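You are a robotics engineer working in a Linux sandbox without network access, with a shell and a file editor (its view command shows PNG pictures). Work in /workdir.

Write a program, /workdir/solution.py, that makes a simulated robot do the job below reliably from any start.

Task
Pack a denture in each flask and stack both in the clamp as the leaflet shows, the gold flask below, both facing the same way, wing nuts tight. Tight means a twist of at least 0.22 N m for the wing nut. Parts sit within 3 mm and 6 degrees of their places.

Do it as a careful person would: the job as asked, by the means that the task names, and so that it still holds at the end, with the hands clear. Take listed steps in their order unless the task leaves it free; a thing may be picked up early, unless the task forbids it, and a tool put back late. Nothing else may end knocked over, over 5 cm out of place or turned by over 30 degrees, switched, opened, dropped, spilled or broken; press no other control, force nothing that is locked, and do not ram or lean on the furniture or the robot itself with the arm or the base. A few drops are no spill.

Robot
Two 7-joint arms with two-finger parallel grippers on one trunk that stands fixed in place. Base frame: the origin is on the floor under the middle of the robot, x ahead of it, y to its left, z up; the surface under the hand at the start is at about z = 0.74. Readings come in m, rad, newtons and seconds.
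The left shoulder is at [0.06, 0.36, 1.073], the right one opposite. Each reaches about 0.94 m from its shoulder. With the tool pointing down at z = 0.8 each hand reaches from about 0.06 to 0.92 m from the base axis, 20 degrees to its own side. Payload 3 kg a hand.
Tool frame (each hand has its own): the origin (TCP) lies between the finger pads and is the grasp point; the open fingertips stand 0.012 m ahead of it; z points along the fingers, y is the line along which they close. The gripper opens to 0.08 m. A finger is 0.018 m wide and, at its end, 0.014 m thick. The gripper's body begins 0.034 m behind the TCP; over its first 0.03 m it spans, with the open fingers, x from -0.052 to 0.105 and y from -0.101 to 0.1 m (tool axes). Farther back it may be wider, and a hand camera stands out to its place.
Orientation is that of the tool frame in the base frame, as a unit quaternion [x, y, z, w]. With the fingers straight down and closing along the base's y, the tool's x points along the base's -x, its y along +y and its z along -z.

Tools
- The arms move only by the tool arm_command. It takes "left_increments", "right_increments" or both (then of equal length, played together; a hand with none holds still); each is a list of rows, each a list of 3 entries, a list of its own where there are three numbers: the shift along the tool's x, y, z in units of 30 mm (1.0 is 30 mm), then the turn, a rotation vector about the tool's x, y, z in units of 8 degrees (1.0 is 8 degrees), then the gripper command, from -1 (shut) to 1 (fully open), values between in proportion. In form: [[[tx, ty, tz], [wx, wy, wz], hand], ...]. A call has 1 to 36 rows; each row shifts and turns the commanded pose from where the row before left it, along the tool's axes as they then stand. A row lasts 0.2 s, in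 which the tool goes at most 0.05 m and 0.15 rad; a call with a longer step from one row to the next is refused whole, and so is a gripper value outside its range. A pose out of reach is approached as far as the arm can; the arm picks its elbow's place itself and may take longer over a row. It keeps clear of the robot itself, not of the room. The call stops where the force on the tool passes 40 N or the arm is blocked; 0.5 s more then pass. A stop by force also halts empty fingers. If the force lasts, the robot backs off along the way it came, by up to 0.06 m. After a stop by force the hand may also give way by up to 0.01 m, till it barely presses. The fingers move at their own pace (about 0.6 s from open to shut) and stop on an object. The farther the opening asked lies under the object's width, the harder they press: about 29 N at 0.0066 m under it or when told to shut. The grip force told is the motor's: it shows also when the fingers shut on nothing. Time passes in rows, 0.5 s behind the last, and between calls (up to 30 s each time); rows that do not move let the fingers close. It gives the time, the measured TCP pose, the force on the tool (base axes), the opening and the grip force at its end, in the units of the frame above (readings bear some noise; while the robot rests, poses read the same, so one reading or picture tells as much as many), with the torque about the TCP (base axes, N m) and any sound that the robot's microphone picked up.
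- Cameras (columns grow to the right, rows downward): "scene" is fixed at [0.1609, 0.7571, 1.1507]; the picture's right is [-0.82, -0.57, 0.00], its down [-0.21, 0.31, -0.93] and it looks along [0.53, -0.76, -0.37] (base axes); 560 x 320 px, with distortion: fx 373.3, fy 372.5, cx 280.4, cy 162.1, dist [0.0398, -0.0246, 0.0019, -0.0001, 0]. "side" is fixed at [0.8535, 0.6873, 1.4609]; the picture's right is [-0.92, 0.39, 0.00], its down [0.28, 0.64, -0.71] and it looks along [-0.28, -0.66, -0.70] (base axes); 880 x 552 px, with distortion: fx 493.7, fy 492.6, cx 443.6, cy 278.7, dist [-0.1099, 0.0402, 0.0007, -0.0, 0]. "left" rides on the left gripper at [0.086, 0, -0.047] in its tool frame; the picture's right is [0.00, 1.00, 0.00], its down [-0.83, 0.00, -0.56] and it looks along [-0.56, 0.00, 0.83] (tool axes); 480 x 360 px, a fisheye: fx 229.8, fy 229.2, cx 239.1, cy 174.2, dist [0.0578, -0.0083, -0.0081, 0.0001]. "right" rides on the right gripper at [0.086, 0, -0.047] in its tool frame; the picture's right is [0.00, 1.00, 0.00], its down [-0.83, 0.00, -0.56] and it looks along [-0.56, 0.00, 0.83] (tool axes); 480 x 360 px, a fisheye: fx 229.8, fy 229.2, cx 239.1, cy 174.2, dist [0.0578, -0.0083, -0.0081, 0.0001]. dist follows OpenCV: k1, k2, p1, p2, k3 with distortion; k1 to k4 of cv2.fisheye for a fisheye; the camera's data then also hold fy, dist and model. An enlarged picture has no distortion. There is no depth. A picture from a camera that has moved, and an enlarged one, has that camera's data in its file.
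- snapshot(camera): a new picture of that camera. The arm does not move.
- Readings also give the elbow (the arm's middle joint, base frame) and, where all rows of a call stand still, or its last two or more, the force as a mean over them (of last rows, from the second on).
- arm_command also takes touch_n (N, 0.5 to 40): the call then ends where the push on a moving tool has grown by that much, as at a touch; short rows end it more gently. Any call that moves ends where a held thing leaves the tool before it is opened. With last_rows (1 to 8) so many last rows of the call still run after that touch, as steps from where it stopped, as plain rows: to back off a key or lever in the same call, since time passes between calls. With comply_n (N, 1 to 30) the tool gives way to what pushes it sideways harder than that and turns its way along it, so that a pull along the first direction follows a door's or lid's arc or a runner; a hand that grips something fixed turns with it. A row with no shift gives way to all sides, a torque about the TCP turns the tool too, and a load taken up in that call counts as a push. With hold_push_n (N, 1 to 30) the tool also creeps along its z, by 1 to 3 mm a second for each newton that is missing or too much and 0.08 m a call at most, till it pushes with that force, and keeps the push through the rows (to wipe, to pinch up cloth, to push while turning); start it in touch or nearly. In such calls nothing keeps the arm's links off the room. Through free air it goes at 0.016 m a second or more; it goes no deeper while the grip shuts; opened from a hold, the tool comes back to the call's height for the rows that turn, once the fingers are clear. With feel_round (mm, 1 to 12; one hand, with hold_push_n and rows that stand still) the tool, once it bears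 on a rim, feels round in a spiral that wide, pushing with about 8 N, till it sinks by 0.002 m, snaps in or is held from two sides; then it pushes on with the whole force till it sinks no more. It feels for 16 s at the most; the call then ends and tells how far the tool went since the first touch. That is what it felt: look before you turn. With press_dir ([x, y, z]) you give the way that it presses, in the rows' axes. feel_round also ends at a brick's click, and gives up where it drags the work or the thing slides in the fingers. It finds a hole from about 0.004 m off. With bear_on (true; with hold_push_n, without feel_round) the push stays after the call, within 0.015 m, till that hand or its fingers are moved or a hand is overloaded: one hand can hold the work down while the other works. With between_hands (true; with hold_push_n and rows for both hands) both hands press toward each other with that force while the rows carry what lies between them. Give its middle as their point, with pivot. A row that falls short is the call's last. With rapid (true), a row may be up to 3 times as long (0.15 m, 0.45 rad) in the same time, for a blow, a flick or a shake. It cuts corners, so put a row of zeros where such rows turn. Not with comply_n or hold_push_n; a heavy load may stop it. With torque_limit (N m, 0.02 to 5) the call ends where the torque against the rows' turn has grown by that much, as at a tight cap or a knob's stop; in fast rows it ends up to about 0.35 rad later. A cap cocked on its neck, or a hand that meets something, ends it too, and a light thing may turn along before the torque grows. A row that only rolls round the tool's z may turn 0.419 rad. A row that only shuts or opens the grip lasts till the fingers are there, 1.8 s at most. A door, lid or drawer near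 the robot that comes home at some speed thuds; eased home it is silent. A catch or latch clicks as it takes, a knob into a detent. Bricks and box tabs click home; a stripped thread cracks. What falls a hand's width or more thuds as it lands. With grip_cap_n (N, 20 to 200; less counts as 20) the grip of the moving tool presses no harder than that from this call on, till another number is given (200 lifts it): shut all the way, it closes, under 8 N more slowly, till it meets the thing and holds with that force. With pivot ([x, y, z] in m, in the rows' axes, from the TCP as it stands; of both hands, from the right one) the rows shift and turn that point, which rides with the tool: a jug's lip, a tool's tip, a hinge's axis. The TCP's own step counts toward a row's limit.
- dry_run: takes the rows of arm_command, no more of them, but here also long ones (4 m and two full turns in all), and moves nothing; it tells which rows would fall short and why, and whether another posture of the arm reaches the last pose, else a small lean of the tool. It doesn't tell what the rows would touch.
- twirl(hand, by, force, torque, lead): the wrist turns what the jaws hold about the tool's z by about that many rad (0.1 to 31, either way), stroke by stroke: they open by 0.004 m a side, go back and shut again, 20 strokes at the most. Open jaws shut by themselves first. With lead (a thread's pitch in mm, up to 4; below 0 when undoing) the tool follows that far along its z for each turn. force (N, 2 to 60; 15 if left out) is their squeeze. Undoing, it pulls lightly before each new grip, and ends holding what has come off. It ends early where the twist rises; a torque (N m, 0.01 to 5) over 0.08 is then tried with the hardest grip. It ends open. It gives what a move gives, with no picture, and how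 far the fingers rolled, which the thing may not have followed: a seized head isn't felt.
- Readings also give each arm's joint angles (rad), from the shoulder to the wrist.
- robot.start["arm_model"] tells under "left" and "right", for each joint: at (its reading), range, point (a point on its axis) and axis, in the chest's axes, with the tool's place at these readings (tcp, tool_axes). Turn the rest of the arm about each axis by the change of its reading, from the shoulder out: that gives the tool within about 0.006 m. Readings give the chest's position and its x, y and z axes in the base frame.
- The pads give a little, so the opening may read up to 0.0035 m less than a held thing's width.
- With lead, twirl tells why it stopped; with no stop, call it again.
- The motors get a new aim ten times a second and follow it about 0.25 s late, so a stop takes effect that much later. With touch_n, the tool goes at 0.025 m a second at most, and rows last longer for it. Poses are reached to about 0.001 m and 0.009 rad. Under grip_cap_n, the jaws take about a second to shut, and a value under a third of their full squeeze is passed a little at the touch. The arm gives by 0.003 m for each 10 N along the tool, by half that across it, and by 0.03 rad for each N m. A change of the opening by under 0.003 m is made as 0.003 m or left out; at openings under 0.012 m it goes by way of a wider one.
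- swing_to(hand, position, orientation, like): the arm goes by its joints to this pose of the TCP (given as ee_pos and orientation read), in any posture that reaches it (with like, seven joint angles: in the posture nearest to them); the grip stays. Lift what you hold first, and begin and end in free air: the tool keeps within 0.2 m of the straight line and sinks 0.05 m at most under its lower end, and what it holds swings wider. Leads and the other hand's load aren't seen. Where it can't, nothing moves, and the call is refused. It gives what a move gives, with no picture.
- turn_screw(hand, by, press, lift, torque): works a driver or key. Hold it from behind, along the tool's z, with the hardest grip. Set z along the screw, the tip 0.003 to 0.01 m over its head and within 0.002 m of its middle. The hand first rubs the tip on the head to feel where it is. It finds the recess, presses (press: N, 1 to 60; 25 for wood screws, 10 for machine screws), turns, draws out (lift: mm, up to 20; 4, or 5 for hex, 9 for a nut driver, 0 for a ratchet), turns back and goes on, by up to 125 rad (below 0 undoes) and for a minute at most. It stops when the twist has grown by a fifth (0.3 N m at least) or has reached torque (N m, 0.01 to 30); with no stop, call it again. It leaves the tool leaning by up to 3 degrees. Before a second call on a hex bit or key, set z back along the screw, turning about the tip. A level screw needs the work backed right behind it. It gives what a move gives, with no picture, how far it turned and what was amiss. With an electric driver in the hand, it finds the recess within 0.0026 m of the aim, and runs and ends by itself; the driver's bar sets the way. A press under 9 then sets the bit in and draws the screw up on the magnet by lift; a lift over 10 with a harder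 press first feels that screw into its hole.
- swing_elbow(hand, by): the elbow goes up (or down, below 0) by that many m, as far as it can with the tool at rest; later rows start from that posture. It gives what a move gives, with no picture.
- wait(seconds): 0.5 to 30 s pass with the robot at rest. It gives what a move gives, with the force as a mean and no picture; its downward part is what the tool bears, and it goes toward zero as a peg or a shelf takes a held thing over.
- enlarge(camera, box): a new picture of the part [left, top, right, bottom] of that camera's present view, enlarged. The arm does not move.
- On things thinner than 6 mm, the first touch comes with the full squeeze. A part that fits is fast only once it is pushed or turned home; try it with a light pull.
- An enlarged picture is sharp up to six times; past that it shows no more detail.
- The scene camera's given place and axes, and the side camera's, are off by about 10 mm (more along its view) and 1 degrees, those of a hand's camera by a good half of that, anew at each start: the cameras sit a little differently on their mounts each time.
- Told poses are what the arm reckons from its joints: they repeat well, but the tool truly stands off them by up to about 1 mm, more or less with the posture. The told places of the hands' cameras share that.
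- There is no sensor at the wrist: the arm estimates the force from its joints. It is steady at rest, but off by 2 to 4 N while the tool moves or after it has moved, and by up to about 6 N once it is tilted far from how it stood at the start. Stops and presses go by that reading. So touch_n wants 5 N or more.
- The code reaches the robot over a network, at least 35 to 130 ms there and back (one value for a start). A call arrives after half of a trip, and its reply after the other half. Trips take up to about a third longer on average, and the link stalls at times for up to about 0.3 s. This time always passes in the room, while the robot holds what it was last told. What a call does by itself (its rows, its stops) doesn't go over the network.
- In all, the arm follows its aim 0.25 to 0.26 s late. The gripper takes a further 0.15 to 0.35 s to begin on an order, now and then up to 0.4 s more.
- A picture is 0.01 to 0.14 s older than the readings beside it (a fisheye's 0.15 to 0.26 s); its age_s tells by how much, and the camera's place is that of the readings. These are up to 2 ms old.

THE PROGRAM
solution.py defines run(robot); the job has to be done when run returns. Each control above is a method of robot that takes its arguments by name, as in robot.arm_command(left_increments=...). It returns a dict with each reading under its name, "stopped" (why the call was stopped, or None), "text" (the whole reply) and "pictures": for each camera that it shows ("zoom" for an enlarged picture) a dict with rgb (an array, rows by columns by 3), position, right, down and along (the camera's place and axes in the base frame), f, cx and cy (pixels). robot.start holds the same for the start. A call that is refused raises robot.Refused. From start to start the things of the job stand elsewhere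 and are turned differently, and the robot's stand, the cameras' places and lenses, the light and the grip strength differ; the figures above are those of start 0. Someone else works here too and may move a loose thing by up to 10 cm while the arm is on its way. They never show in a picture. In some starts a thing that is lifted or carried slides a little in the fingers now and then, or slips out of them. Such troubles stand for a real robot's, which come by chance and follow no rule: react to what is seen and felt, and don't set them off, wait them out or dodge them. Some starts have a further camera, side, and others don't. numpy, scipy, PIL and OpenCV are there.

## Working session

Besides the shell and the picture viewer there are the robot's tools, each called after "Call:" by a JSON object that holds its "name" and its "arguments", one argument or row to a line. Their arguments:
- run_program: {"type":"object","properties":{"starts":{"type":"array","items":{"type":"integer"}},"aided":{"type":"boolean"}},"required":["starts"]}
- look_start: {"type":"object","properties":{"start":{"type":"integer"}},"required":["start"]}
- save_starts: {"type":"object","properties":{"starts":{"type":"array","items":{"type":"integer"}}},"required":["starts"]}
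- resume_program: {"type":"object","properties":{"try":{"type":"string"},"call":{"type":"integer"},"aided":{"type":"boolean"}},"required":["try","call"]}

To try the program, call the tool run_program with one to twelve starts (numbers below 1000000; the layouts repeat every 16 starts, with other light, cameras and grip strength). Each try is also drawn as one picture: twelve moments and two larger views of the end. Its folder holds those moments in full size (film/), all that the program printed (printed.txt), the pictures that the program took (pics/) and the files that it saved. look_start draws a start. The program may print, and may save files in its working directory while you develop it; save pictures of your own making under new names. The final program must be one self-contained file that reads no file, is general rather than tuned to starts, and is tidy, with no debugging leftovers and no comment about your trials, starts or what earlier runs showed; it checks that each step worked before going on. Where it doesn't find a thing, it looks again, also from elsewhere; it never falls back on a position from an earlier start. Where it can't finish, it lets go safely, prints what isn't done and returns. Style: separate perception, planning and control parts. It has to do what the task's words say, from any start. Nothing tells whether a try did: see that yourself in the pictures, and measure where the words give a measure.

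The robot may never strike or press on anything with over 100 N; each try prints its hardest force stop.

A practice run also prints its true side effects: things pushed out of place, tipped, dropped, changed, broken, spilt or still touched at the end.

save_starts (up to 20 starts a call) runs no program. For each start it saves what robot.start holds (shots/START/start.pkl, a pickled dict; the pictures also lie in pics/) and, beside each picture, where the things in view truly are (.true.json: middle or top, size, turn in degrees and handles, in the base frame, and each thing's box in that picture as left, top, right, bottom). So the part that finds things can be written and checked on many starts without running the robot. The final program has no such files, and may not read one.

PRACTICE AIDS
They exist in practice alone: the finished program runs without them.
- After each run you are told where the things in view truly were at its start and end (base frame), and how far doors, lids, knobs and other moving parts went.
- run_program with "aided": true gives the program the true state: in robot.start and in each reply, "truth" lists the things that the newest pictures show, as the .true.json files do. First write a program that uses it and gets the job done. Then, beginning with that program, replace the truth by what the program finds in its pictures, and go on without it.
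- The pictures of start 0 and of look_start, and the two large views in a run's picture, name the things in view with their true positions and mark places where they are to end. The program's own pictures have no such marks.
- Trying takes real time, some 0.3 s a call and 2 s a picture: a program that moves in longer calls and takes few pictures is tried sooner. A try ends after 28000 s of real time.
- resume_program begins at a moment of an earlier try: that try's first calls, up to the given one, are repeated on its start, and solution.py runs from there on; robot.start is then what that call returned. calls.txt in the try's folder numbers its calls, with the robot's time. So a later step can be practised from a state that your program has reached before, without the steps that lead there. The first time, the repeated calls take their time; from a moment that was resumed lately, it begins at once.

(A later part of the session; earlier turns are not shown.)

Call:
{"name": "run_program", "arguments": {
  "starts": [160,161,162,163,164,165,166,167,168,169]
}}

```text
start 160: the program ran to its end; ended at 1704 s after 1121 calls; force stops 0; side effects: none; picture: runs/048_start160/film.png
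truly, at the start (base frame, m): flask clamp middle [0.586, 0.057, 0.843], turned 84.0 degrees; gold flask bottom middle [0.439, 0.233, 0.756], turned 153.0 degrees; knock-out disc middle [0.812, 0.337, 0.747], turned 4.0 degrees; plaster mould middle [0.502, 0.373, 0.754], turned 21.0 degrees; upper denture middle [0.774, 0.229, 0.748], turned -136.0 degrees; gold flask top middle [0.657, 0.234, 0.758], turned -95.0 degrees; gold flask lid middle [0.688, 0.35, 0.749], turned -92.0 degrees; silver flask bottom middle [0.442, -0.052, 0.756], turned -81.0 degrees; knock-out disc middle [0.76, -0.261, 0.747], turned -63.0 degrees; plaster mould middle [0.478, -0.218, 0.754], turned -45.0 degrees; upper denture middle [0.78, -0.113, 0.748], turned -83.0 degrees; silver flask top middle [0.689, -0.121, 0.758], turned -85.0 degrees; silver flask lid middle [0.649, -0.299, 0.749], turned 94.0 degrees; pressure bar middle [0.688, 0.085, 0.746], turned -91.0 degrees; red spring middle [0.775, 0.136, 0.761], turned -177.0 degrees; thick washer middle [0.735, 0.051, 0.743], turned -135.0 degrees
truly, at the end (base frame, m): flask clamp middle [0.586, 0.058, 0.843], turned 84.0 degrees; gold flask bottom middle [0.586, 0.058, 0.77], turned 83.0 degrees; knock-out disc middle [0.587, 0.058, 0.769], turned -26.0 degrees; plaster mould middle [0.586, 0.058, 0.781], turned 83.0 degrees; upper denture middle [0.585, 0.058, 0.795], turned 83.0 degrees; gold flask top middle [0.586, 0.059, 0.799], turned 84.0 degrees; gold flask lid middle [0.587, 0.059, 0.82], turned 84.0 degrees; silver flask bottom middle [0.587, 0.059, 0.838], turned 84.0 degrees; knock-out disc middle [0.587, 0.059, 0.837], turned -107.0 degrees; plaster mould middle [0.587, 0.059, 0.849], turned 84.0 degrees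; upper denture middle [0.586, 0.06, 0.863], turned 84.0 degrees; silver flask top middle [0.587, 0.058, 0.867], turned 83.0 degrees; silver flask lid middle [0.587, 0.058, 0.888], turned 83.0 degrees; pressure bar middle [0.586, 0.058, 0.895], turned -96.0 degrees; red spring middle [0.58, -0.003, 0.912], turned -179.0 degrees; thick washer middle [0.58, -0.004, 0.927], turned 31.0 degrees
Trouble: the flask top isn't where it was.
Trouble: the flask lid slipped out of the fingers.
Both flasks are packed and clamped, and the wing nuts are tight.

start 161: the program ran to its end; ended at 1790 s after 1144 calls; force stops 0; side effects: none; picture: runs/048_start161/film.png
truly, at the start (base frame, m): flask clamp middle [0.594, 0.011, 0.843], turned -94.0 degrees; gold flask bottom middle [0.459, 0.148, 0.756], turned -94.0 degrees; knock-out disc middle [0.783, 0.154, 0.747], turned 22.0 degrees; plaster mould middle [0.486, 0.332, 0.754], turned -72.0 degrees; upper denture middle [0.831, 0.343, 0.748], turned 9.0 degrees; gold flask top middle [0.669, 0.177, 0.758], turned -90.0 degrees; gold flask lid middle [0.656, 0.293, 0.749], turned 168.0 degrees; silver flask bottom middle [0.438, 0.024, 0.756], turned -67.0 degrees; knock-out disc middle [0.606, -0.212, 0.747], turned -130.0 degrees; plaster mould middle [0.45, -0.135, 0.754], turned -83.0 degrees; upper denture middle [0.761, -0.154, 0.748], turned 170.0 degrees; silver flask top middle [0.485, -0.299, 0.758], turned -102.0 degrees; silver flask lid middle [0.734, -0.402, 0.749], turned -91.0 degrees; pressure bar middle [0.697, 0.015, 0.746], turned -90.0 degrees; red spring middle [0.521, -0.122, 0.751], turned -159.0 degrees; thick washer middle [0.523, -0.195, 0.743], turned -50.0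 degrees
truly, at the end (base frame, m): flask clamp middle [0.594, 0.01, 0.843], turned -94.0 degrees; gold flask bottom middle [0.594, 0.01, 0.77], turned -94.0 degrees; knock-out disc middle [0.594, 0.01, 0.769], turned -113.0 degrees; plaster mould middle [0.594, 0.01, 0.781], turned -94.0 degrees; upper denture middle [0.595, 0.01, 0.795], turned -94.0 degrees; gold flask top middle [0.594, 0.011, 0.799], turned -94.0 degrees; gold flask lid middle [0.595, 0.011, 0.82], turned -94.0 degrees; silver flask bottom middle [0.595, 0.011, 0.838], turned -93.0 degrees; knock-out disc middle [0.594, 0.011, 0.837], turned -168.0 degrees; plaster mould middle [0.595, 0.011, 0.849], turned -93.0 degrees; upper denture middle [0.596, 0.011, 0.863], turned -93.0 degrees; silver flask top middle [0.595, 0.011, 0.867], turned -93.0 degrees; silver flask lid middle [0.595, 0.01, 0.888], turned -93.0 degrees; pressure bar middle [0.595, 0.01, 0.895], turned -94.0 degrees; red spring middle [0.591, -0.051, 0.912], turned -161.0 degrees; thick washer middle [0.59, -0.051, 0.927], turned -38.0 degrees
Trouble: the fingers missed the flask top.
Trouble: the washer slipped out of the fingers.
Both flasks are packed and clamped, and the wing nuts are tight.

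start 162: the program ran to its end; ended at 1782 s after 1108 calls; force stops 0; side effects: none; picture: runs/048_start162/film.png
truly, at the start (base frame, m): flask clamp middle [0.494, 0.014, 0.843], turned 171.0 degrees; gold flask bottom middle [0.449, 0.182, 0.756], turned -87.0 degrees; knock-out disc middle [0.77, 0.287, 0.747], turned -113.0 degrees; plaster mould middle [0.45, 0.402, 0.754], turned -39.0 degrees; upper denture middle [0.768, 0.211, 0.748], turned 1.0 degrees; gold flask top middle [0.6, 0.239, 0.758], turned -93.0 degrees; gold flask lid middle [0.676, 0.361, 0.749], turned -85.0 degrees; silver flask bottom middle [0.422, -0.127, 0.756], turned -46.0 degrees; knock-out disc middle [0.588, -0.144, 0.747], turned 178.0 degrees; plaster mould middle [0.552, -0.251, 0.754], turned -112.0 degrees; upper denture middle [0.77, -0.112, 0.748], turned -101.0 degrees; silver flask top middle [0.675, -0.093, 0.758], turned -98.0 degrees; silver flask lid middle [0.757, -0.311, 0.749], turned 159.0 degrees; pressure bar middle [0.697, 0.065, 0.746], turned -90.0 degrees; red spring middle [0.784, 0.342, 0.751], turned -9.0 degrees; thick washer middle [0.748, 0.277, 0.747], turned 169.0 degrees
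truly, at the end (base frame, m): flask clamp middle [0.488, 0.024, 0.843], turned 180.0 degrees; gold flask bottom middle [0.488, 0.024, 0.77], turned 0.0 degrees; knock-out disc middle [0.488, 0.025, 0.769], turned 77.0 degrees; plaster mould middle [0.488, 0.024, 0.781], turned 0.0 degrees; upper denture middle [0.488, 0.025, 0.795], turned 0.0 degrees; gold flask top middle [0.488, 0.025, 0.799], turned 0.0 degrees; gold flask lid middle [0.489, 0.025, 0.82], turned 0.0 degrees; silver flask bottom middle [0.489, 0.024, 0.838], turned 0.0 degrees; knock-out disc middle [0.488, 0.024, 0.837], turned 115.0 degrees; plaster mould middle [0.489, 0.024, 0.849], turned 0.0 degrees; upper denture middle [0.489, 0.026, 0.863], turned -1.0 degrees; silver flask top middle [0.489, 0.024, 0.867], turned 0.0 degrees; silver flask lid middle [0.488, 0.024, 0.888], turned -1.0 degrees; pressure bar middle [0.488, 0.024, 0.895], turned 179.0 degrees; red spring middle [0.549, 0.023, 0.912], turned -1.0 degrees; thick washer middle [0.426, 0.025, 0.927], turned 126.0 degrees
Trouble: the denture won't go home.
Trouble: the denture slipped out of the fingers.
Trouble: the flask lid slipped out of the fingers.
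Both flasks are packed and clamped, and the wing nuts are tight.

start 163: the program ran to its end; ended at 1604 s after 1024 calls; force stops 0; side effects: none; picture: runs/048_start163/film.png
truly, at the start (base frame, m): flask clamp middle [0.511, 0.094, 0.843], turned -4.0 degrees; gold flask bottom middle [0.393, 0.23, 0.756], turned -30.0 degrees; knock-out disc middle [0.794, 0.323, 0.747], turned -10.0 degrees; plaster mould middle [0.566, 0.397, 0.754], turned 64.0 degrees; upper denture middle [0.799, 0.225, 0.748], turned -89.0 degrees; gold flask top middle [0.668, 0.228, 0.758], turned -87.0 degrees; gold flask lid middle [0.544, 0.254, 0.749], turned 49.0 degrees; silver flask bottom middle [0.503, -0.066, 0.756], turned 110.0 degrees; knock-out disc middle [0.525, -0.298, 0.747], turned 123.0 degrees; plaster mould middle [0.384, -0.238, 0.754], turned 39.0 degrees; upper denture middle [0.791, -0.148, 0.748], turned -21.0 degrees; silver flask top middle [0.661, -0.102, 0.758], turned -103.0 degrees; silver flask lid middle [0.679, -0.265, 0.749], turned -100.0 degrees; pressure bar middle [0.697, 0.065, 0.746], turned -90.0 degrees; red spring middle [0.617, -0.016, 0.751], turned 33.0 degrees; thick washer middle [0.665, 0.325, 0.743], turned 107.0 degrees
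truly, at the end (base frame, m): flask clamp middle [0.514, 0.096, 0.843], turned -7.0 degrees; gold flask bottom middle [0.514, 0.096, 0.77], turned -7.0 degrees; knock-out disc middle [0.513, 0.096, 0.769], turned 163.0 degrees; plaster mould middle [0.513, 0.096, 0.781], turned -6.0 degrees; upper denture middle [0.514, 0.097, 0.795], turned -6.0 degrees; gold flask top middle [0.514, 0.096, 0.799], turned -7.0 degrees; gold flask lid middle [0.514, 0.095, 0.82], turned -6.0 degrees; silver flask bottom middle [0.514, 0.095, 0.838], turned -6.0 degrees; knock-out disc middle [0.514, 0.095, 0.837], turned 57.0 degrees; plaster mould middle [0.514, 0.095, 0.849], turned -6.0 degrees; upper denture middle [0.514, 0.096, 0.863], turned -6.0 degrees; silver flask top middle [0.514, 0.096, 0.866], turned -6.0 degrees; silver flask lid middle [0.514, 0.096, 0.888], turned -6.0 degrees; pressure bar middle [0.513, 0.096, 0.895], turned -7.0 degrees; red spring middle [0.453, 0.104, 0.912], turned 35.0 degrees; thick washer middle [0.575, 0.089, 0.927], turned 15.0 degrees
Trouble: the wing nut slipped out of the fingers.
Both flasks are packed and clamped, and the wing nuts are tight.

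start 164: the program ran to its end; ended at 1594 s after 1037 calls; force stops 0; side effects: none; picture: runs/048_start164/film.png
truly, at the start (base frame, m): flask clamp middle [0.609, 0.057, 0.843], turned -90.0 degrees; gold flask bottom middle [0.429, 0.184, 0.756], turned 75.0 degrees; knock-out disc middle [0.781, 0.338, 0.747], turned 115.0 degrees; plaster mould middle [0.398, 0.322, 0.754], turned -36.0 degrees; upper denture middle [0.551, 0.323, 0.748], turned -20.0 degrees; gold flask top middle [0.742, 0.23, 0.758], turned -76.0 degrees; gold flask lid middle [0.684, 0.362, 0.749], turned -85.0 degrees; silver flask bottom middle [0.556, -0.14, 0.756], turned 168.0 degrees; knock-out disc middle [0.773, -0.19, 0.747], turned -80.0 degrees; plaster mould middle [0.521, -0.277, 0.754], turned -131.0 degrees; upper denture middle [0.625, -0.322, 0.748], turned 84.0 degrees; silver flask top middle [0.675, -0.104, 0.758], turned -91.0 degrees; silver flask lid middle [0.669, -0.219, 0.749], turned -90.0 degrees; pressure bar middle [0.704, 0.05, 0.746], turned -92.0 degrees; red spring middle [0.777, 0.417, 0.751], turned -71.0 degrees; thick washer middle [0.79, -0.175, 0.747], turned 130.0 degrees
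truly, at the end (base frame, m): flask clamp middle [0.609, 0.057, 0.843], turned -90.0 degrees; gold flask bottom middle [0.61, 0.056, 0.77], turned 90.0 degrees; knock-out disc middle [0.61, 0.056, 0.769], turned 80.0 degrees; plaster mould middle [0.61, 0.056, 0.781], turned 90.0 degrees; upper denture middle [0.609, 0.056, 0.795], turned 90.0 degrees; gold flask top middle [0.61, 0.057, 0.799], turned 90.0 degrees; gold flask lid middle [0.61, 0.056, 0.82], turned 90.0 degrees; silver flask bottom middle [0.61, 0.056, 0.838], turned 90.0 degrees; knock-out disc middle [0.61, 0.055, 0.837], turned -49.0 degrees; plaster mould middle [0.61, 0.056, 0.849], turned 90.0 degrees; upper denture middle [0.609, 0.056, 0.863], turned 90.0 degrees; silver flask top middle [0.61, 0.056, 0.867], turned 90.0 degrees; silver flask lid middle [0.61, 0.056, 0.888], turned 90.0 degrees; pressure bar middle [0.609, 0.056, 0.895], turned -90.0 degrees; red spring middle [0.609, -0.006, 0.912], turned -71.0 degrees; thick washer middle [0.609, 0.118, 0.927], turned 15.0 degrees
Both flasks are packed and clamped, and the wing nuts are tight.

start 165: the program ran to its end; ended at 1694 s after 1104 calls; force stops 0; side effects: none; picture: runs/048_start165/film.png
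truly, at the start (base frame, m): flask clamp middle [0.595, -0.035, 0.843], turned -90.0 degrees; gold flask bottom middle [0.554, 0.119, 0.756], turned 167.0 degrees; knock-out disc middle [0.815, 0.329, 0.747], turned -127.0 degrees; plaster mould middle [0.415, 0.229, 0.754], turned 10.0 degrees; upper denture middle [0.763, 0.217, 0.748], turned 170.0 degrees; gold flask top middle [0.669, 0.127, 0.758], turned -90.0 degrees; gold flask lid middle [0.596, 0.267, 0.749], turned 4.0 degrees; silver flask bottom middle [0.464, -0.173, 0.756], turned -80.0 degrees; knock-out disc middle [0.808, -0.302, 0.747], turned -112.0 degrees; plaster mould middle [0.49, -0.307, 0.754], turned -140.0 degrees; upper denture middle [0.7, -0.242, 0.748], turned -158.0 degrees; silver flask top middle [0.435, -0.046, 0.758], turned -6.0 degrees; silver flask lid middle [0.612, -0.351, 0.749], turned -7.0 degrees; pressure bar middle [0.692, -0.058, 0.746], turned 86.0 degrees; red spring middle [0.751, 0.13, 0.751], turned -120.0 degrees; thick washer middle [0.831, -0.3, 0.747], turned -122.0 degrees
truly, at the end (base frame, m): flask clamp middle [0.595, -0.035, 0.843], turned -90.0 degrees; gold flask bottom middle [0.595, -0.035, 0.77], turned 90.0 degrees; knock-out disc middle [0.595, -0.035, 0.769], turned 77.0 degrees; plaster mould middle [0.595, -0.035, 0.781], turned 90.0 degrees; upper denture middle [0.595, -0.035, 0.795], turned 90.0 degrees; gold flask top middle [0.596, -0.035, 0.799], turned 90.0 degrees; gold flask lid middle [0.596, -0.035, 0.82], turned 91.0 degrees; silver flask bottom middle [0.596, -0.036, 0.838], turned 91.0 degrees; knock-out disc middle [0.596, -0.035, 0.837], turned -79.0 degrees; plaster mould middle [0.597, -0.036, 0.849], turned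 91.0 degrees; upper denture middle [0.596, -0.036, 0.863], turned 91.0 degrees; silver flask top middle [0.596, -0.036, 0.867], turned 91.0 degrees; silver flask lid middle [0.595, -0.036, 0.888], turned 91.0 degrees; pressure bar middle [0.595, -0.036, 0.895], turned 90.0 degrees; red spring middle [0.595, -0.098, 0.912], turned -110.0 degrees; thick washer middle [0.595, -0.098, 0.927], turned 36.0 degrees
Trouble: no washer in sight.
Both flasks are packed and clamped, and the wing nuts are tight.

start 166: the program ran to its end; ended at 1809 s after 1101 calls; force stops 0; side effects: none; picture: runs/048_start166/film.png
truly, at the start (base frame, m): flask clamp middle [0.591, 0.075, 0.843], turned -92.0 degrees; gold flask bottom middle [0.453, 0.244, 0.756], turned -39.0 degrees; knock-out disc middle [0.747, 0.35, 0.747], turned 107.0 degrees; plaster mould middle [0.485, 0.382, 0.754], turned -53.0 degrees; upper denture middle [0.681, 0.216, 0.748], turned -74.0 degrees; gold flask top middle [0.457, 0.059, 0.758], turned 87.0 degrees; gold flask lid middle [0.639, 0.327, 0.749], turned 21.0 degrees; silver flask bottom middle [0.429, -0.062, 0.756], turned 12.0 degrees; knock-out disc middle [0.658, -0.366, 0.747], turned -45.0 degrees; plaster mould middle [0.503, -0.277, 0.754], turned 159.0 degrees; upper denture middle [0.586, -0.088, 0.748], turned -60.0 degrees; silver flask top middle [0.697, -0.1, 0.758], turned 73.0 degrees; silver flask lid middle [0.669, -0.219, 0.749], turned -90.0 degrees; pressure bar middle [0.702, 0.067, 0.746], turned -94.0 degrees; red spring middle [0.77, 0.232, 0.751], turned -45.0 degrees; thick washer middle [0.795, -0.023, 0.75], turned 42.0 degrees
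truly, at the end (base frame, m): flask clamp middle [0.591, 0.075, 0.843], turned -92.0 degrees; gold flask bottom middle [0.59, 0.075, 0.77], turned -92.0 degrees; knock-out disc middle [0.59, 0.076, 0.769], turned 31.0 degrees; plaster mould middle [0.59, 0.075, 0.781], turned -92.0 degrees; upper denture middle [0.591, 0.075, 0.795], turned -91.0 degrees; gold flask top middle [0.59, 0.076, 0.799], turned -92.0 degrees; gold flask lid middle [0.59, 0.076, 0.82], turned -92.0 degrees; silver flask bottom middle [0.591, 0.076, 0.838], turned -91.0 degrees; knock-out disc middle [0.591, 0.076, 0.837], turned -18.0 degrees; plaster mould middle [0.591, 0.076, 0.849], turned -91.0 degrees; upper denture middle [0.592, 0.077, 0.863], turned -91.0 degrees; silver flask top middle [0.591, 0.076, 0.867], turned -91.0 degrees; silver flask lid middle [0.591, 0.075, 0.888], turned -91.0 degrees; pressure bar middle [0.591, 0.075, 0.895], turned -92.0 degrees; red spring middle [0.589, 0.012, 0.912], turned -57.0 degrees; thick washer middle [0.592, 0.137, 0.927], turned 160.0 degrees
Trouble: the denture isn't where it was.
Both flasks are packed and clamped, and the wing nuts are tight.

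start 167: the program ran to its end; ended at 1632 s after 1029 calls; force stops 0; side effects: none; picture: runs/048_start167/film.png
truly, at the start (base frame, m): flask clamp middle [0.599, 0.012, 0.843], turned -93.0 degrees; gold flask bottom middle [0.55, 0.198, 0.756], turned -121.0 degrees; knock-out disc middle [0.577, 0.315, 0.747], turned 60.0 degrees; plaster mould middle [0.468, 0.35, 0.754], turned -126.0 degrees; upper denture middle [0.838, 0.369, 0.748], turned -99.0 degrees; gold flask top middle [0.668, 0.168, 0.758], turned -89.0 degrees; gold flask lid middle [0.677, 0.278, 0.749], turned -92.0 degrees; silver flask bottom middle [0.42, -0.068, 0.756], turned 173.0 degrees; knock-out disc middle [0.594, -0.265, 0.747], turned -13.0 degrees; plaster mould middle [0.488, -0.253, 0.754], turned -115.0 degrees; upper denture middle [0.724, -0.159, 0.748], turned 96.0 degrees; silver flask top middle [0.841, -0.334, 0.758], turned 119.0 degrees; silver flask lid middle [0.679, -0.402, 0.749], turned -50.0 degrees; pressure bar middle [0.7, -0.021, 0.746], turned -94.0 degrees; red spring middle [0.792, 0.163, 0.751], turned 126.0 degrees; thick washer middle [0.803, 0.101, 0.751], turned -136.0 degrees
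truly, at the end (base frame, m): flask clamp middle [0.6, 0.012, 0.843], turned -93.0 degrees; gold flask bottom middle [0.6, 0.012, 0.77], turned 86.0 degrees; knock-out disc middle [0.6, 0.012, 0.769], turned -123.0 degrees; plaster mould middle [0.6, 0.012, 0.781], turned 86.0 degrees; upper denture middle [0.599, 0.012, 0.795], turned 86.0 degrees; gold flask top middle [0.599, 0.012, 0.799], turned 87.0 degrees; gold flask lid middle [0.599, 0.012, 0.82], turned 87.0 degrees; silver flask bottom middle [0.599, 0.013, 0.838], turned 87.0 degrees; knock-out disc middle [0.6, 0.012, 0.837], turned -47.0 degrees; plaster mould middle [0.599, 0.013, 0.849], turned 87.0 degrees; upper denture middle [0.598, 0.013, 0.863], turned 87.0 degrees; silver flask top middle [0.599, 0.013, 0.866], turned 87.0 degrees; silver flask lid middle [0.599, 0.013, 0.888], turned 86.0 degrees; pressure bar middle [0.599, 0.012, 0.895], turned 87.0 degrees; red spring middle [0.596, -0.049, 0.912], turned 126.0 degrees; thick washer middle [0.603, 0.075, 0.927], turned 18.0 degrees
Both flasks are packed and clamped, and the wing nuts are tight.

start 168: the program ran to its end; ended at 2006 s after 1235 calls; force stops 0; side effects: none; picture: runs/048_start168/film.png
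truly, at the start (base frame, m): flask clamp middle [0.577, -0.002, 0.843], turned 1.0 degrees; gold flask bottom middle [0.527, 0.143, 0.756], turned -91.0 degrees; knock-out disc middle [0.827, 0.234, 0.747], turned -110.0 degrees; plaster mould middle [0.575, 0.276, 0.754], turned -162.0 degrees; upper denture middle [0.826, 0.161, 0.748], turned -99.0 degrees; gold flask top middle [0.682, 0.14, 0.758], turned -91.0 degrees; gold flask lid middle [0.735, 0.258, 0.749], turned -88.0 degrees; silver flask bottom middle [0.473, -0.14, 0.756], turned 44.0 degrees; knock-out disc middle [0.722, -0.355, 0.747], turned -90.0 degrees; plaster mould middle [0.52, -0.31, 0.754], turned -28.0 degrees; upper denture middle [0.846, -0.193, 0.748], turned -98.0 degrees; silver flask top middle [0.71, -0.185, 0.758], turned 171.0 degrees; silver flask lid middle [0.827, -0.413, 0.749], turned 42.0 degrees; pressure bar middle [0.732, -0.032, 0.746], turned -104.0 degrees; red spring middle [0.817, -0.1, 0.761], turned -60.0 degrees; thick washer middle [0.573, -0.119, 0.743], turned 71.0 degrees
truly, at the end (base frame, m): flask clamp middle [0.577, -0.002, 0.843], turned 1.0 degrees; gold flask bottom middle [0.577, -0.002, 0.77], turned 1.0 degrees; knock-out disc middle [0.578, -0.002, 0.769], turned 81.0 degrees; plaster mould middle [0.577, -0.002, 0.781], turned 1.0 degrees; upper denture middle [0.577, 0.0, 0.795], turned 1.0 degrees; gold flask top middle [0.578, -0.002, 0.799], turned 1.0 degrees; gold flask lid middle [0.578, -0.002, 0.82], turned 1.0 degrees; silver flask bottom middle [0.578, -0.002, 0.838], turned 2.0 degrees; knock-out disc middle [0.578, -0.002, 0.837], turned -150.0 degrees; plaster mould middle [0.578, -0.002, 0.848], turned 2.0 degrees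; upper denture middle [0.578, -0.001, 0.863], turned 1.0 degrees; silver flask top middle [0.577, -0.002, 0.866], turned 2.0 degrees; silver flask lid middle [0.577, -0.001, 0.888], turned 2.0 degrees; pressure bar middle [0.577, -0.001, 0.895], turned -179.0 degrees; red spring middle [0.515, -0.002, 0.912], turned 89.0 degrees; thick washer middle [0.514, -0.002, 0.927], turned -15.0 degrees
Trouble: the flask bottom isn't where it was.
Trouble: the flask top slipped out of the fingers.
Trouble: the wing nut slipped out of the fingers.
Both flasks are packed and clamped, and the wing nuts are tight.

start 169: the program ran to its end; ended at 1725 s after 1112 calls; force stops 0; side effects: none; picture: runs/048_start169/film.png
truly, at the start (base frame, m): flask clamp middle [0.595, 0.078, 0.843], turned -91.0 degrees; gold flask bottom middle [0.483, 0.24, 0.756], turned -116.0 degrees; knock-out disc middle [0.786, 0.412, 0.747], turned -174.0 degrees; plaster mould middle [0.431, 0.371, 0.754], turned -158.0 degrees; upper denture middle [0.723, 0.207, 0.748], turned -2.0 degrees; gold flask top middle [0.609, 0.233, 0.758], turned -102.0 degrees; gold flask lid middle [0.656, 0.36, 0.749], turned -91.0 degrees; silver flask bottom middle [0.562, -0.088, 0.756], turned -83.0 degrees; knock-out disc middle [0.746, -0.233, 0.747], turned 91.0 degrees; plaster mould middle [0.505, -0.207, 0.754], turned 87.0 degrees; upper denture middle [0.43, 0.028, 0.748], turned 106.0 degrees; silver flask top middle [0.676, -0.083, 0.758], turned -97.0 degrees; silver flask lid middle [0.615, -0.212, 0.749], turned 104.0 degrees; pressure bar middle [0.692, 0.076, 0.746], turned -87.0 degrees; red spring middle [0.771, 0.354, 0.751], turned 69.0 degrees; thick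 washer middle [0.78, 0.134, 0.753], turned -44.0 degrees
truly, at the end (base frame, m): flask clamp middle [0.595, 0.076, 0.843], turned -92.0 degrees; gold flask bottom middle [0.595, 0.076, 0.77], turned 88.0 degrees; knock-out disc middle [0.595, 0.076, 0.769], turned 33.0 degrees; plaster mould middle [0.595, 0.076, 0.781], turned 88.0 degrees; upper denture middle [0.595, 0.076, 0.795], turned 88.0 degrees; gold flask top middle [0.596, 0.076, 0.799], turned 88.0 degrees; gold flask lid middle [0.596, 0.076, 0.82], turned 88.0 degrees; silver flask bottom middle [0.596, 0.076, 0.838], turned 88.0 degrees; knock-out disc middle [0.596, 0.076, 0.837], turned 58.0 degrees; plaster mould middle [0.597, 0.076, 0.849], turned 87.0 degrees; upper denture middle [0.595, 0.076, 0.863], turned 87.0 degrees; silver flask top middle [0.596, 0.076, 0.867], turned 87.0 degrees; silver flask lid middle [0.595, 0.076, 0.888], turned 87.0 degrees; pressure bar middle [0.595, 0.076, 0.895], turned -93.0 degrees; red spring middle [0.592, 0.014, 0.912], turned 66.0 degrees; thick washer middle [0.598, 0.138, 0.927], turned -118.0 degrees
Trouble: no way to take the washer.
Both flasks are packed and clamped, and the wing nuts are tight.
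```

```bash
cd /workdir; diff solution.py tmp/lib_048.py && diff solution.py runs/048_start160/solution.py && echo same; python - <<'EOF'
import cv2,glob,os,numpy as np
ims=[]
for st in range(160,170):
    fs=sorted(glob.glob(f'runs/048_start{st}/pics/*_zoom.png'),key=lambda f:int(os.path.basename(f).split('_')[0]))[-2:]
    for f in fs:
        im=cv2.resize(cv2.imread(f),(340,340)); im=(255*(im/255.)**0.75).astype(np.uint8)
        cv2.putText(im,f'{st} {os.path.basename(f)[:-9]}',(5,20),0,0.7,(0,255,255),2); ims.append(im)
cv2.imwrite('tmp/nuts048.png',np.vstack([np.hstack(ims[i:i+4]) for i in range(0,20,4)]))
print(cv2.imread('runs/048_start160/film.png').shape)
EOF
ls runs/048_start160/film; tail -22 runs/048_start160/calls.txt
```

```text
same
(1000, 1280, 3)
00_0s.png
01_38s.png
02_112s.png
03_167s.png
04_261s.png
05_378s.png
06_615s.png
07_840s.png
08_1041s.png
09_1219s.png
10_1499s.png
11_1704s.png
1100 1667.4 s arm_command
1101 1668.5 s arm_command
1102 1669.5 s arm_command
1103 1671.7 s swing_to
1104 1672.6 s arm_command
1105 1672.7 s enlarge
1106 1674.5 s arm_command
1107 1675.5 s arm_command
1108 1677.2 s arm_command
1109 1684.3 s arm_command
1110 1685.5 s arm_command
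1111 1686.4 s arm_command
1112 1688.5 s swing_to
1113 1689.4 s arm_command
1114 1689.5 s enlarge
1115 1691.3 s arm_command
1116 1692.3 s arm_command
1117 1694.0 s arm_command
1118 1699.0 s arm_command
1119 1700.1 s arm_command
1120 1701.1 s arm_command
1121 1703.5 s swing_to
```

View /workdir/tmp/nuts048.png

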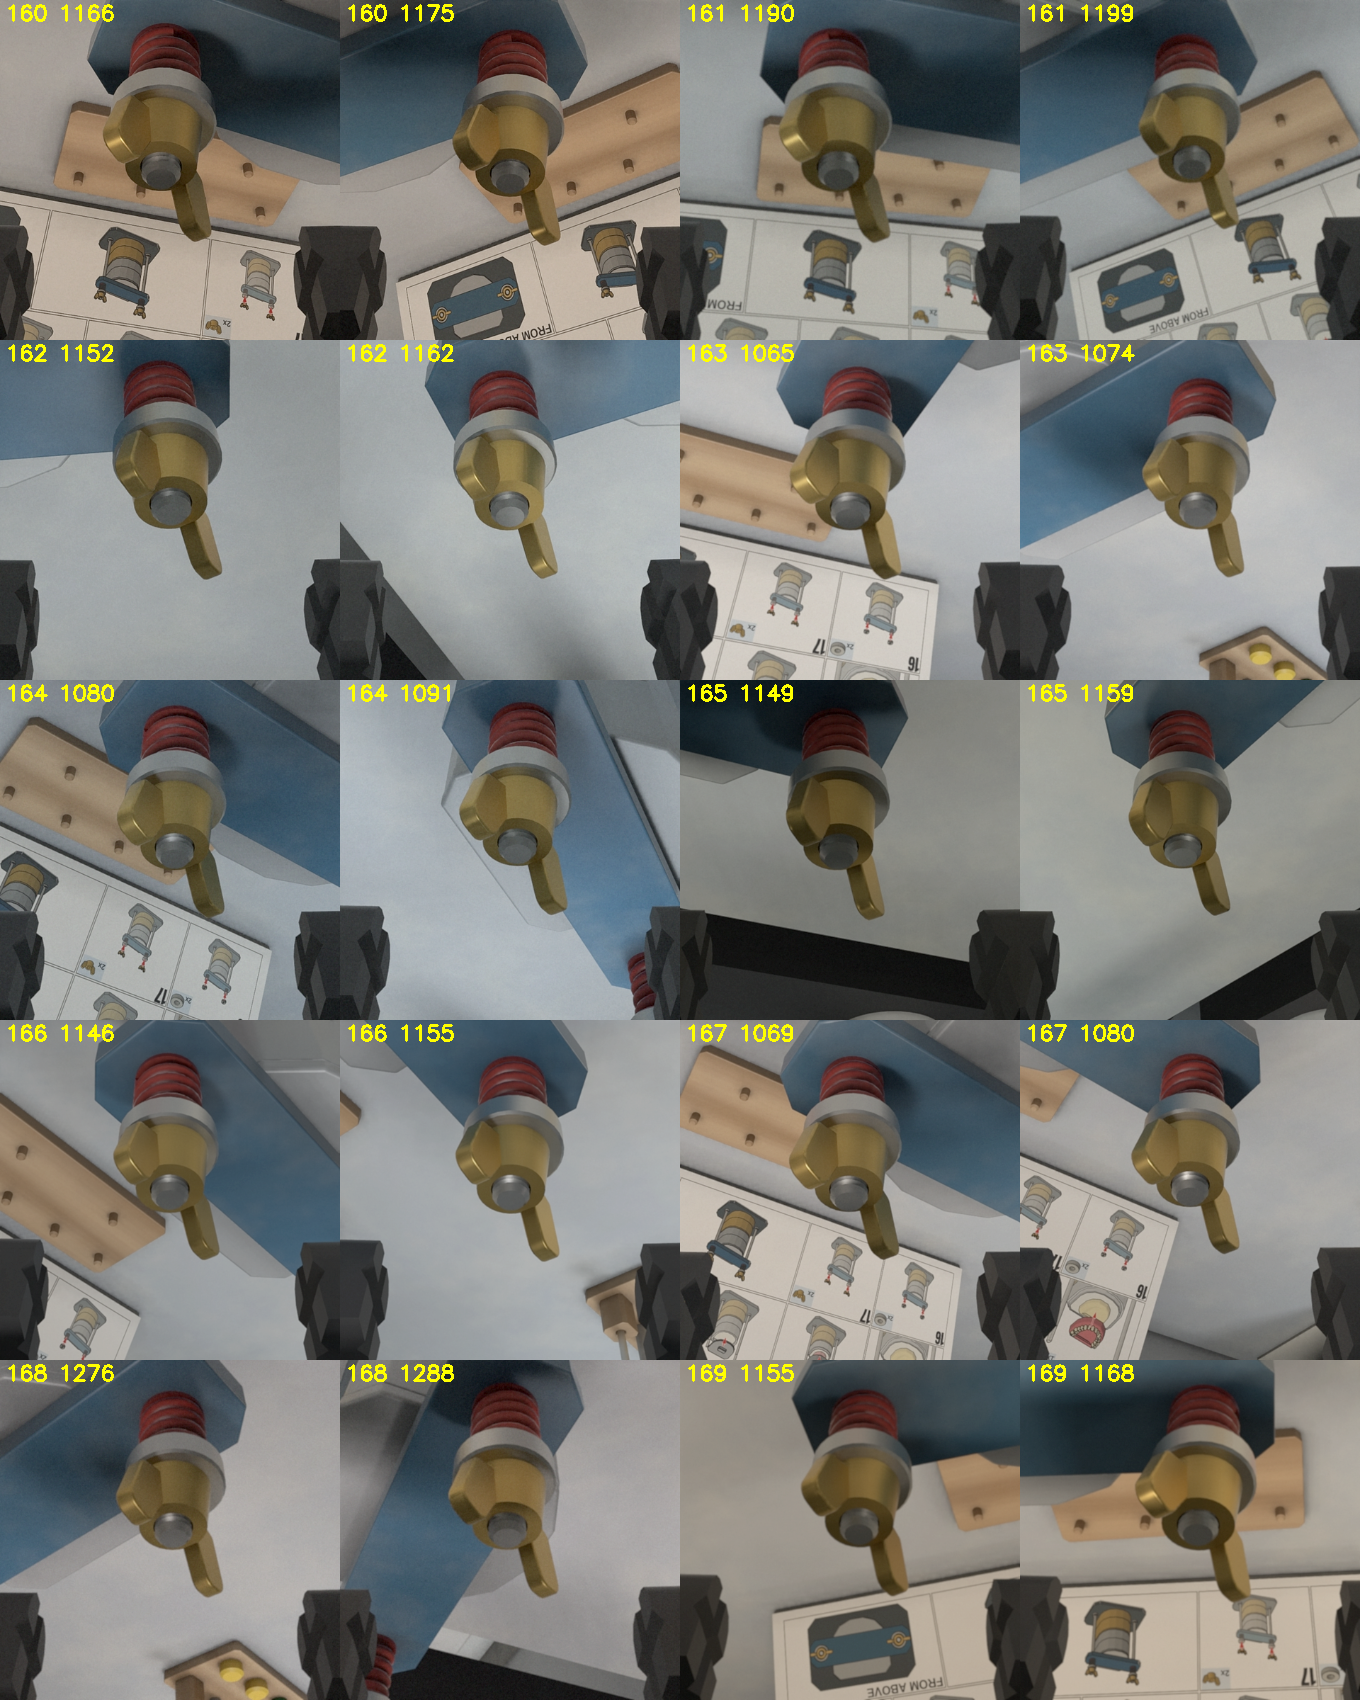

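View /workdir/runs/048_start162/film.png

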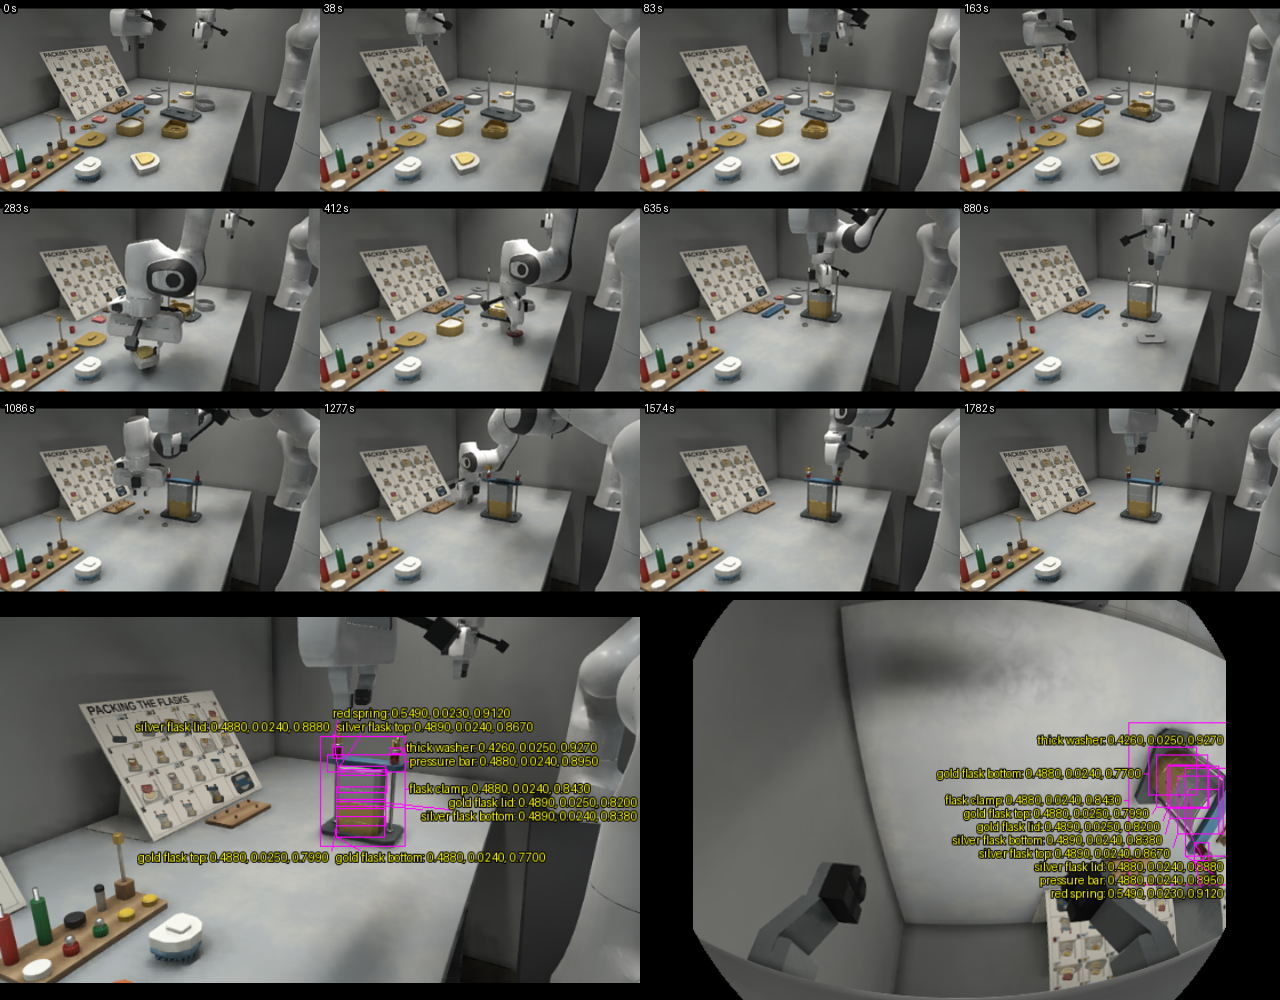

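```bash
cd /workdir; python - <<'EOF'
import cv2,glob,numpy as np
ims=[]
for st in range(160,170):
    im=cv2.imread(sorted(glob.glob(f'runs/048_start{st}/film/11_*.png'))[0]); im=cv2.resize(im,(560,320)); im=(255*(im/255.)**0.8).astype(np.uint8)
    cv2.putText(im,str(st),(5,22),0,0.8,(0,255,255),2); ims.append(im)
ims+=[ims[0]*0]*2
cv2.imwrite('tmp/ends048.png',np.vstack([np.hstack(ims[i:i+3]) for i in range(0,12,3)]))
EOF
grep -c "slipped out" runs/048_start16*/printed.txt; echo; grep -nEi "trial|debug|todo|earlier run|start [0-9]|truth|open\(|pickle|imwrite|np\.load" solution.py; grep -n "print(" solution.py; grep -n "^import\|^from" solution.py; awk 'length>130' solution.py | wc -l; python -c "import ast;ast.parse(open('solution.py').read());print('parses')"
```

```text
runs/048_start160/printed.txt:1
runs/048_start161/printed.txt:1
runs/048_start162/printed.txt:2
runs/048_start163/printed.txt:1
runs/048_start164/printed.txt:0
runs/048_start165/printed.txt:0
runs/048_start166/printed.txt:0
runs/048_start167/printed.txt:0
runs/048_start168/printed.txt:2
runs/048_start169/printed.txt:0

639:    def footprint(self):
2397:                print(f"Trouble: {mishap}.")
2420:        print(job.report())
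7:import itertools
8:from collections import Counter, deque
9:from contextlib import suppress
10:from dataclasses import dataclass, replace
11:from functools import cache, cached_property
13:import cv2
14:import numpy as np
15:from scipy.ndimage import map_coordinates
16:from scipy.optimize import least_squares
17:from scipy.spatial import cKDTree
18:from scipy.spatial.transform import Rotation
0
parses
```

View /workdir/tmp/ends048.png

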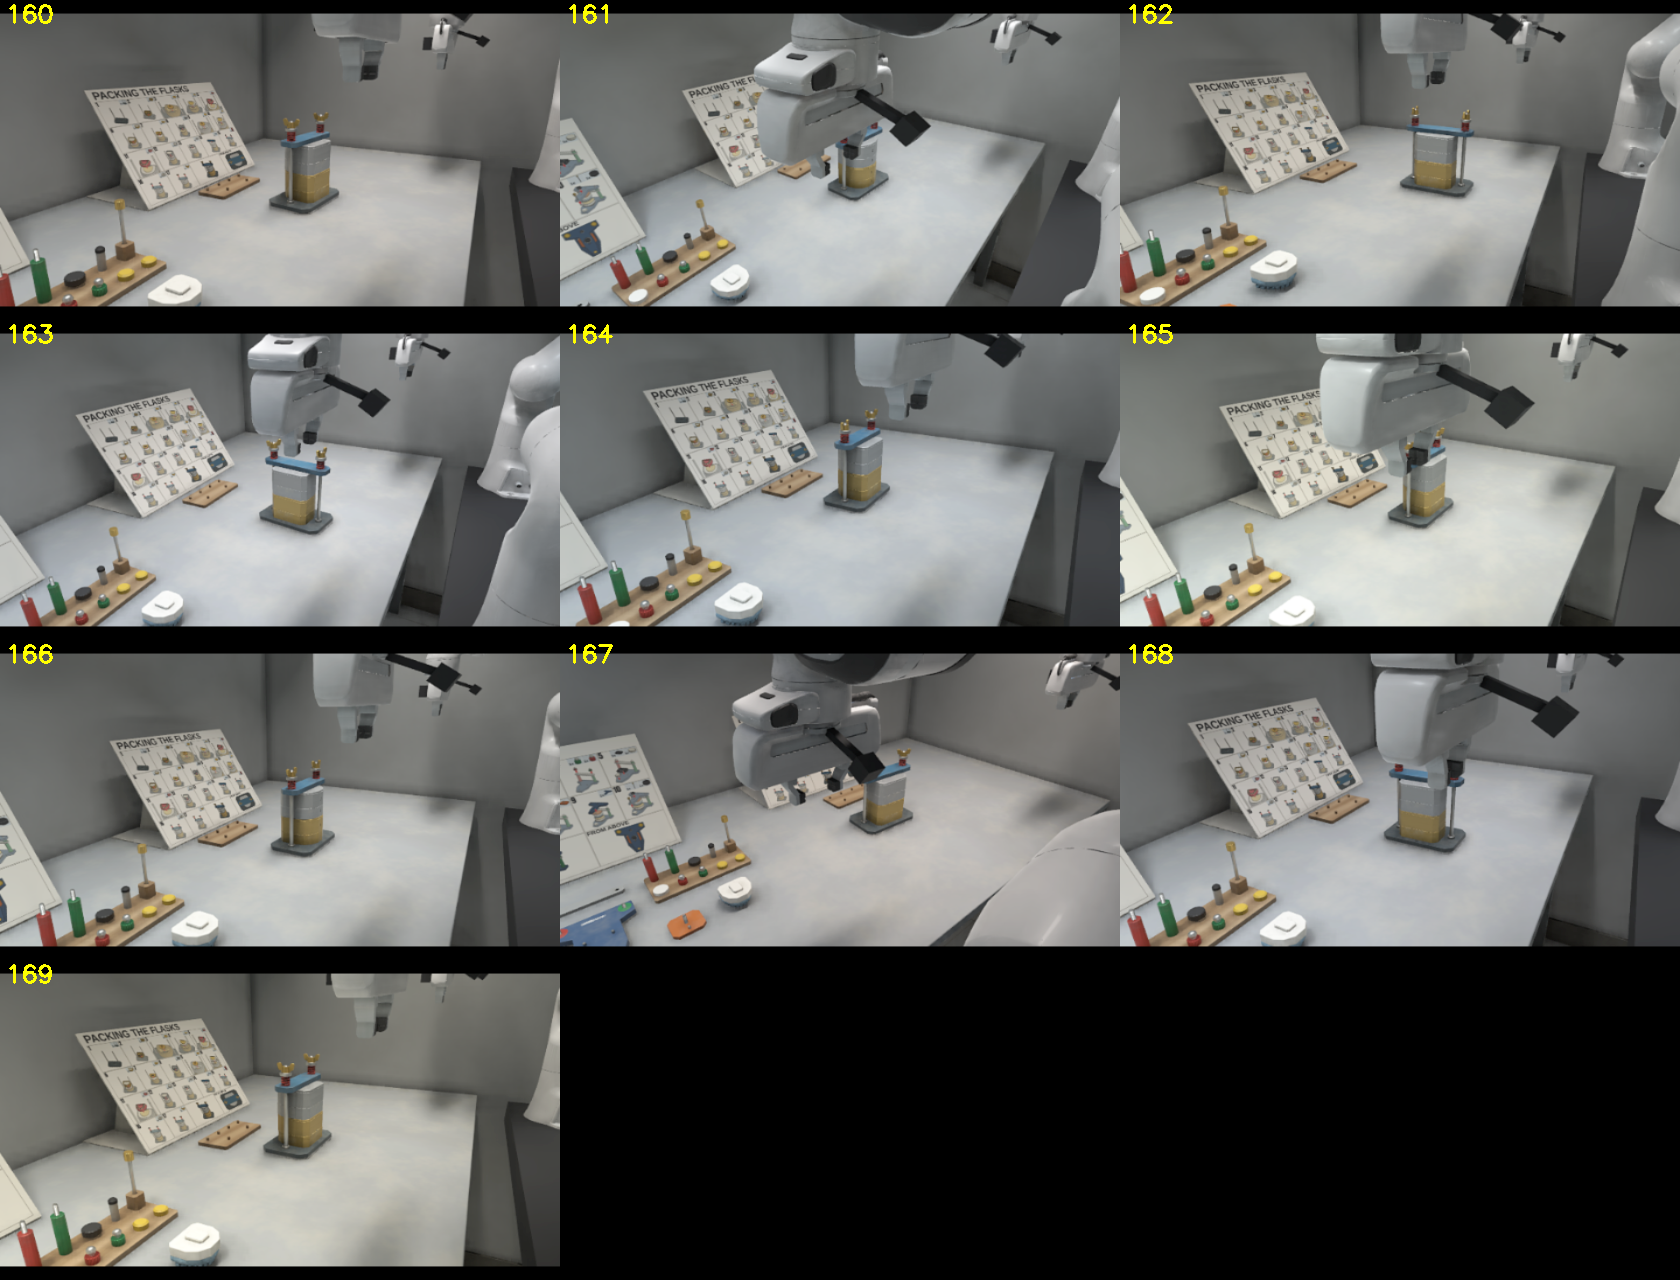

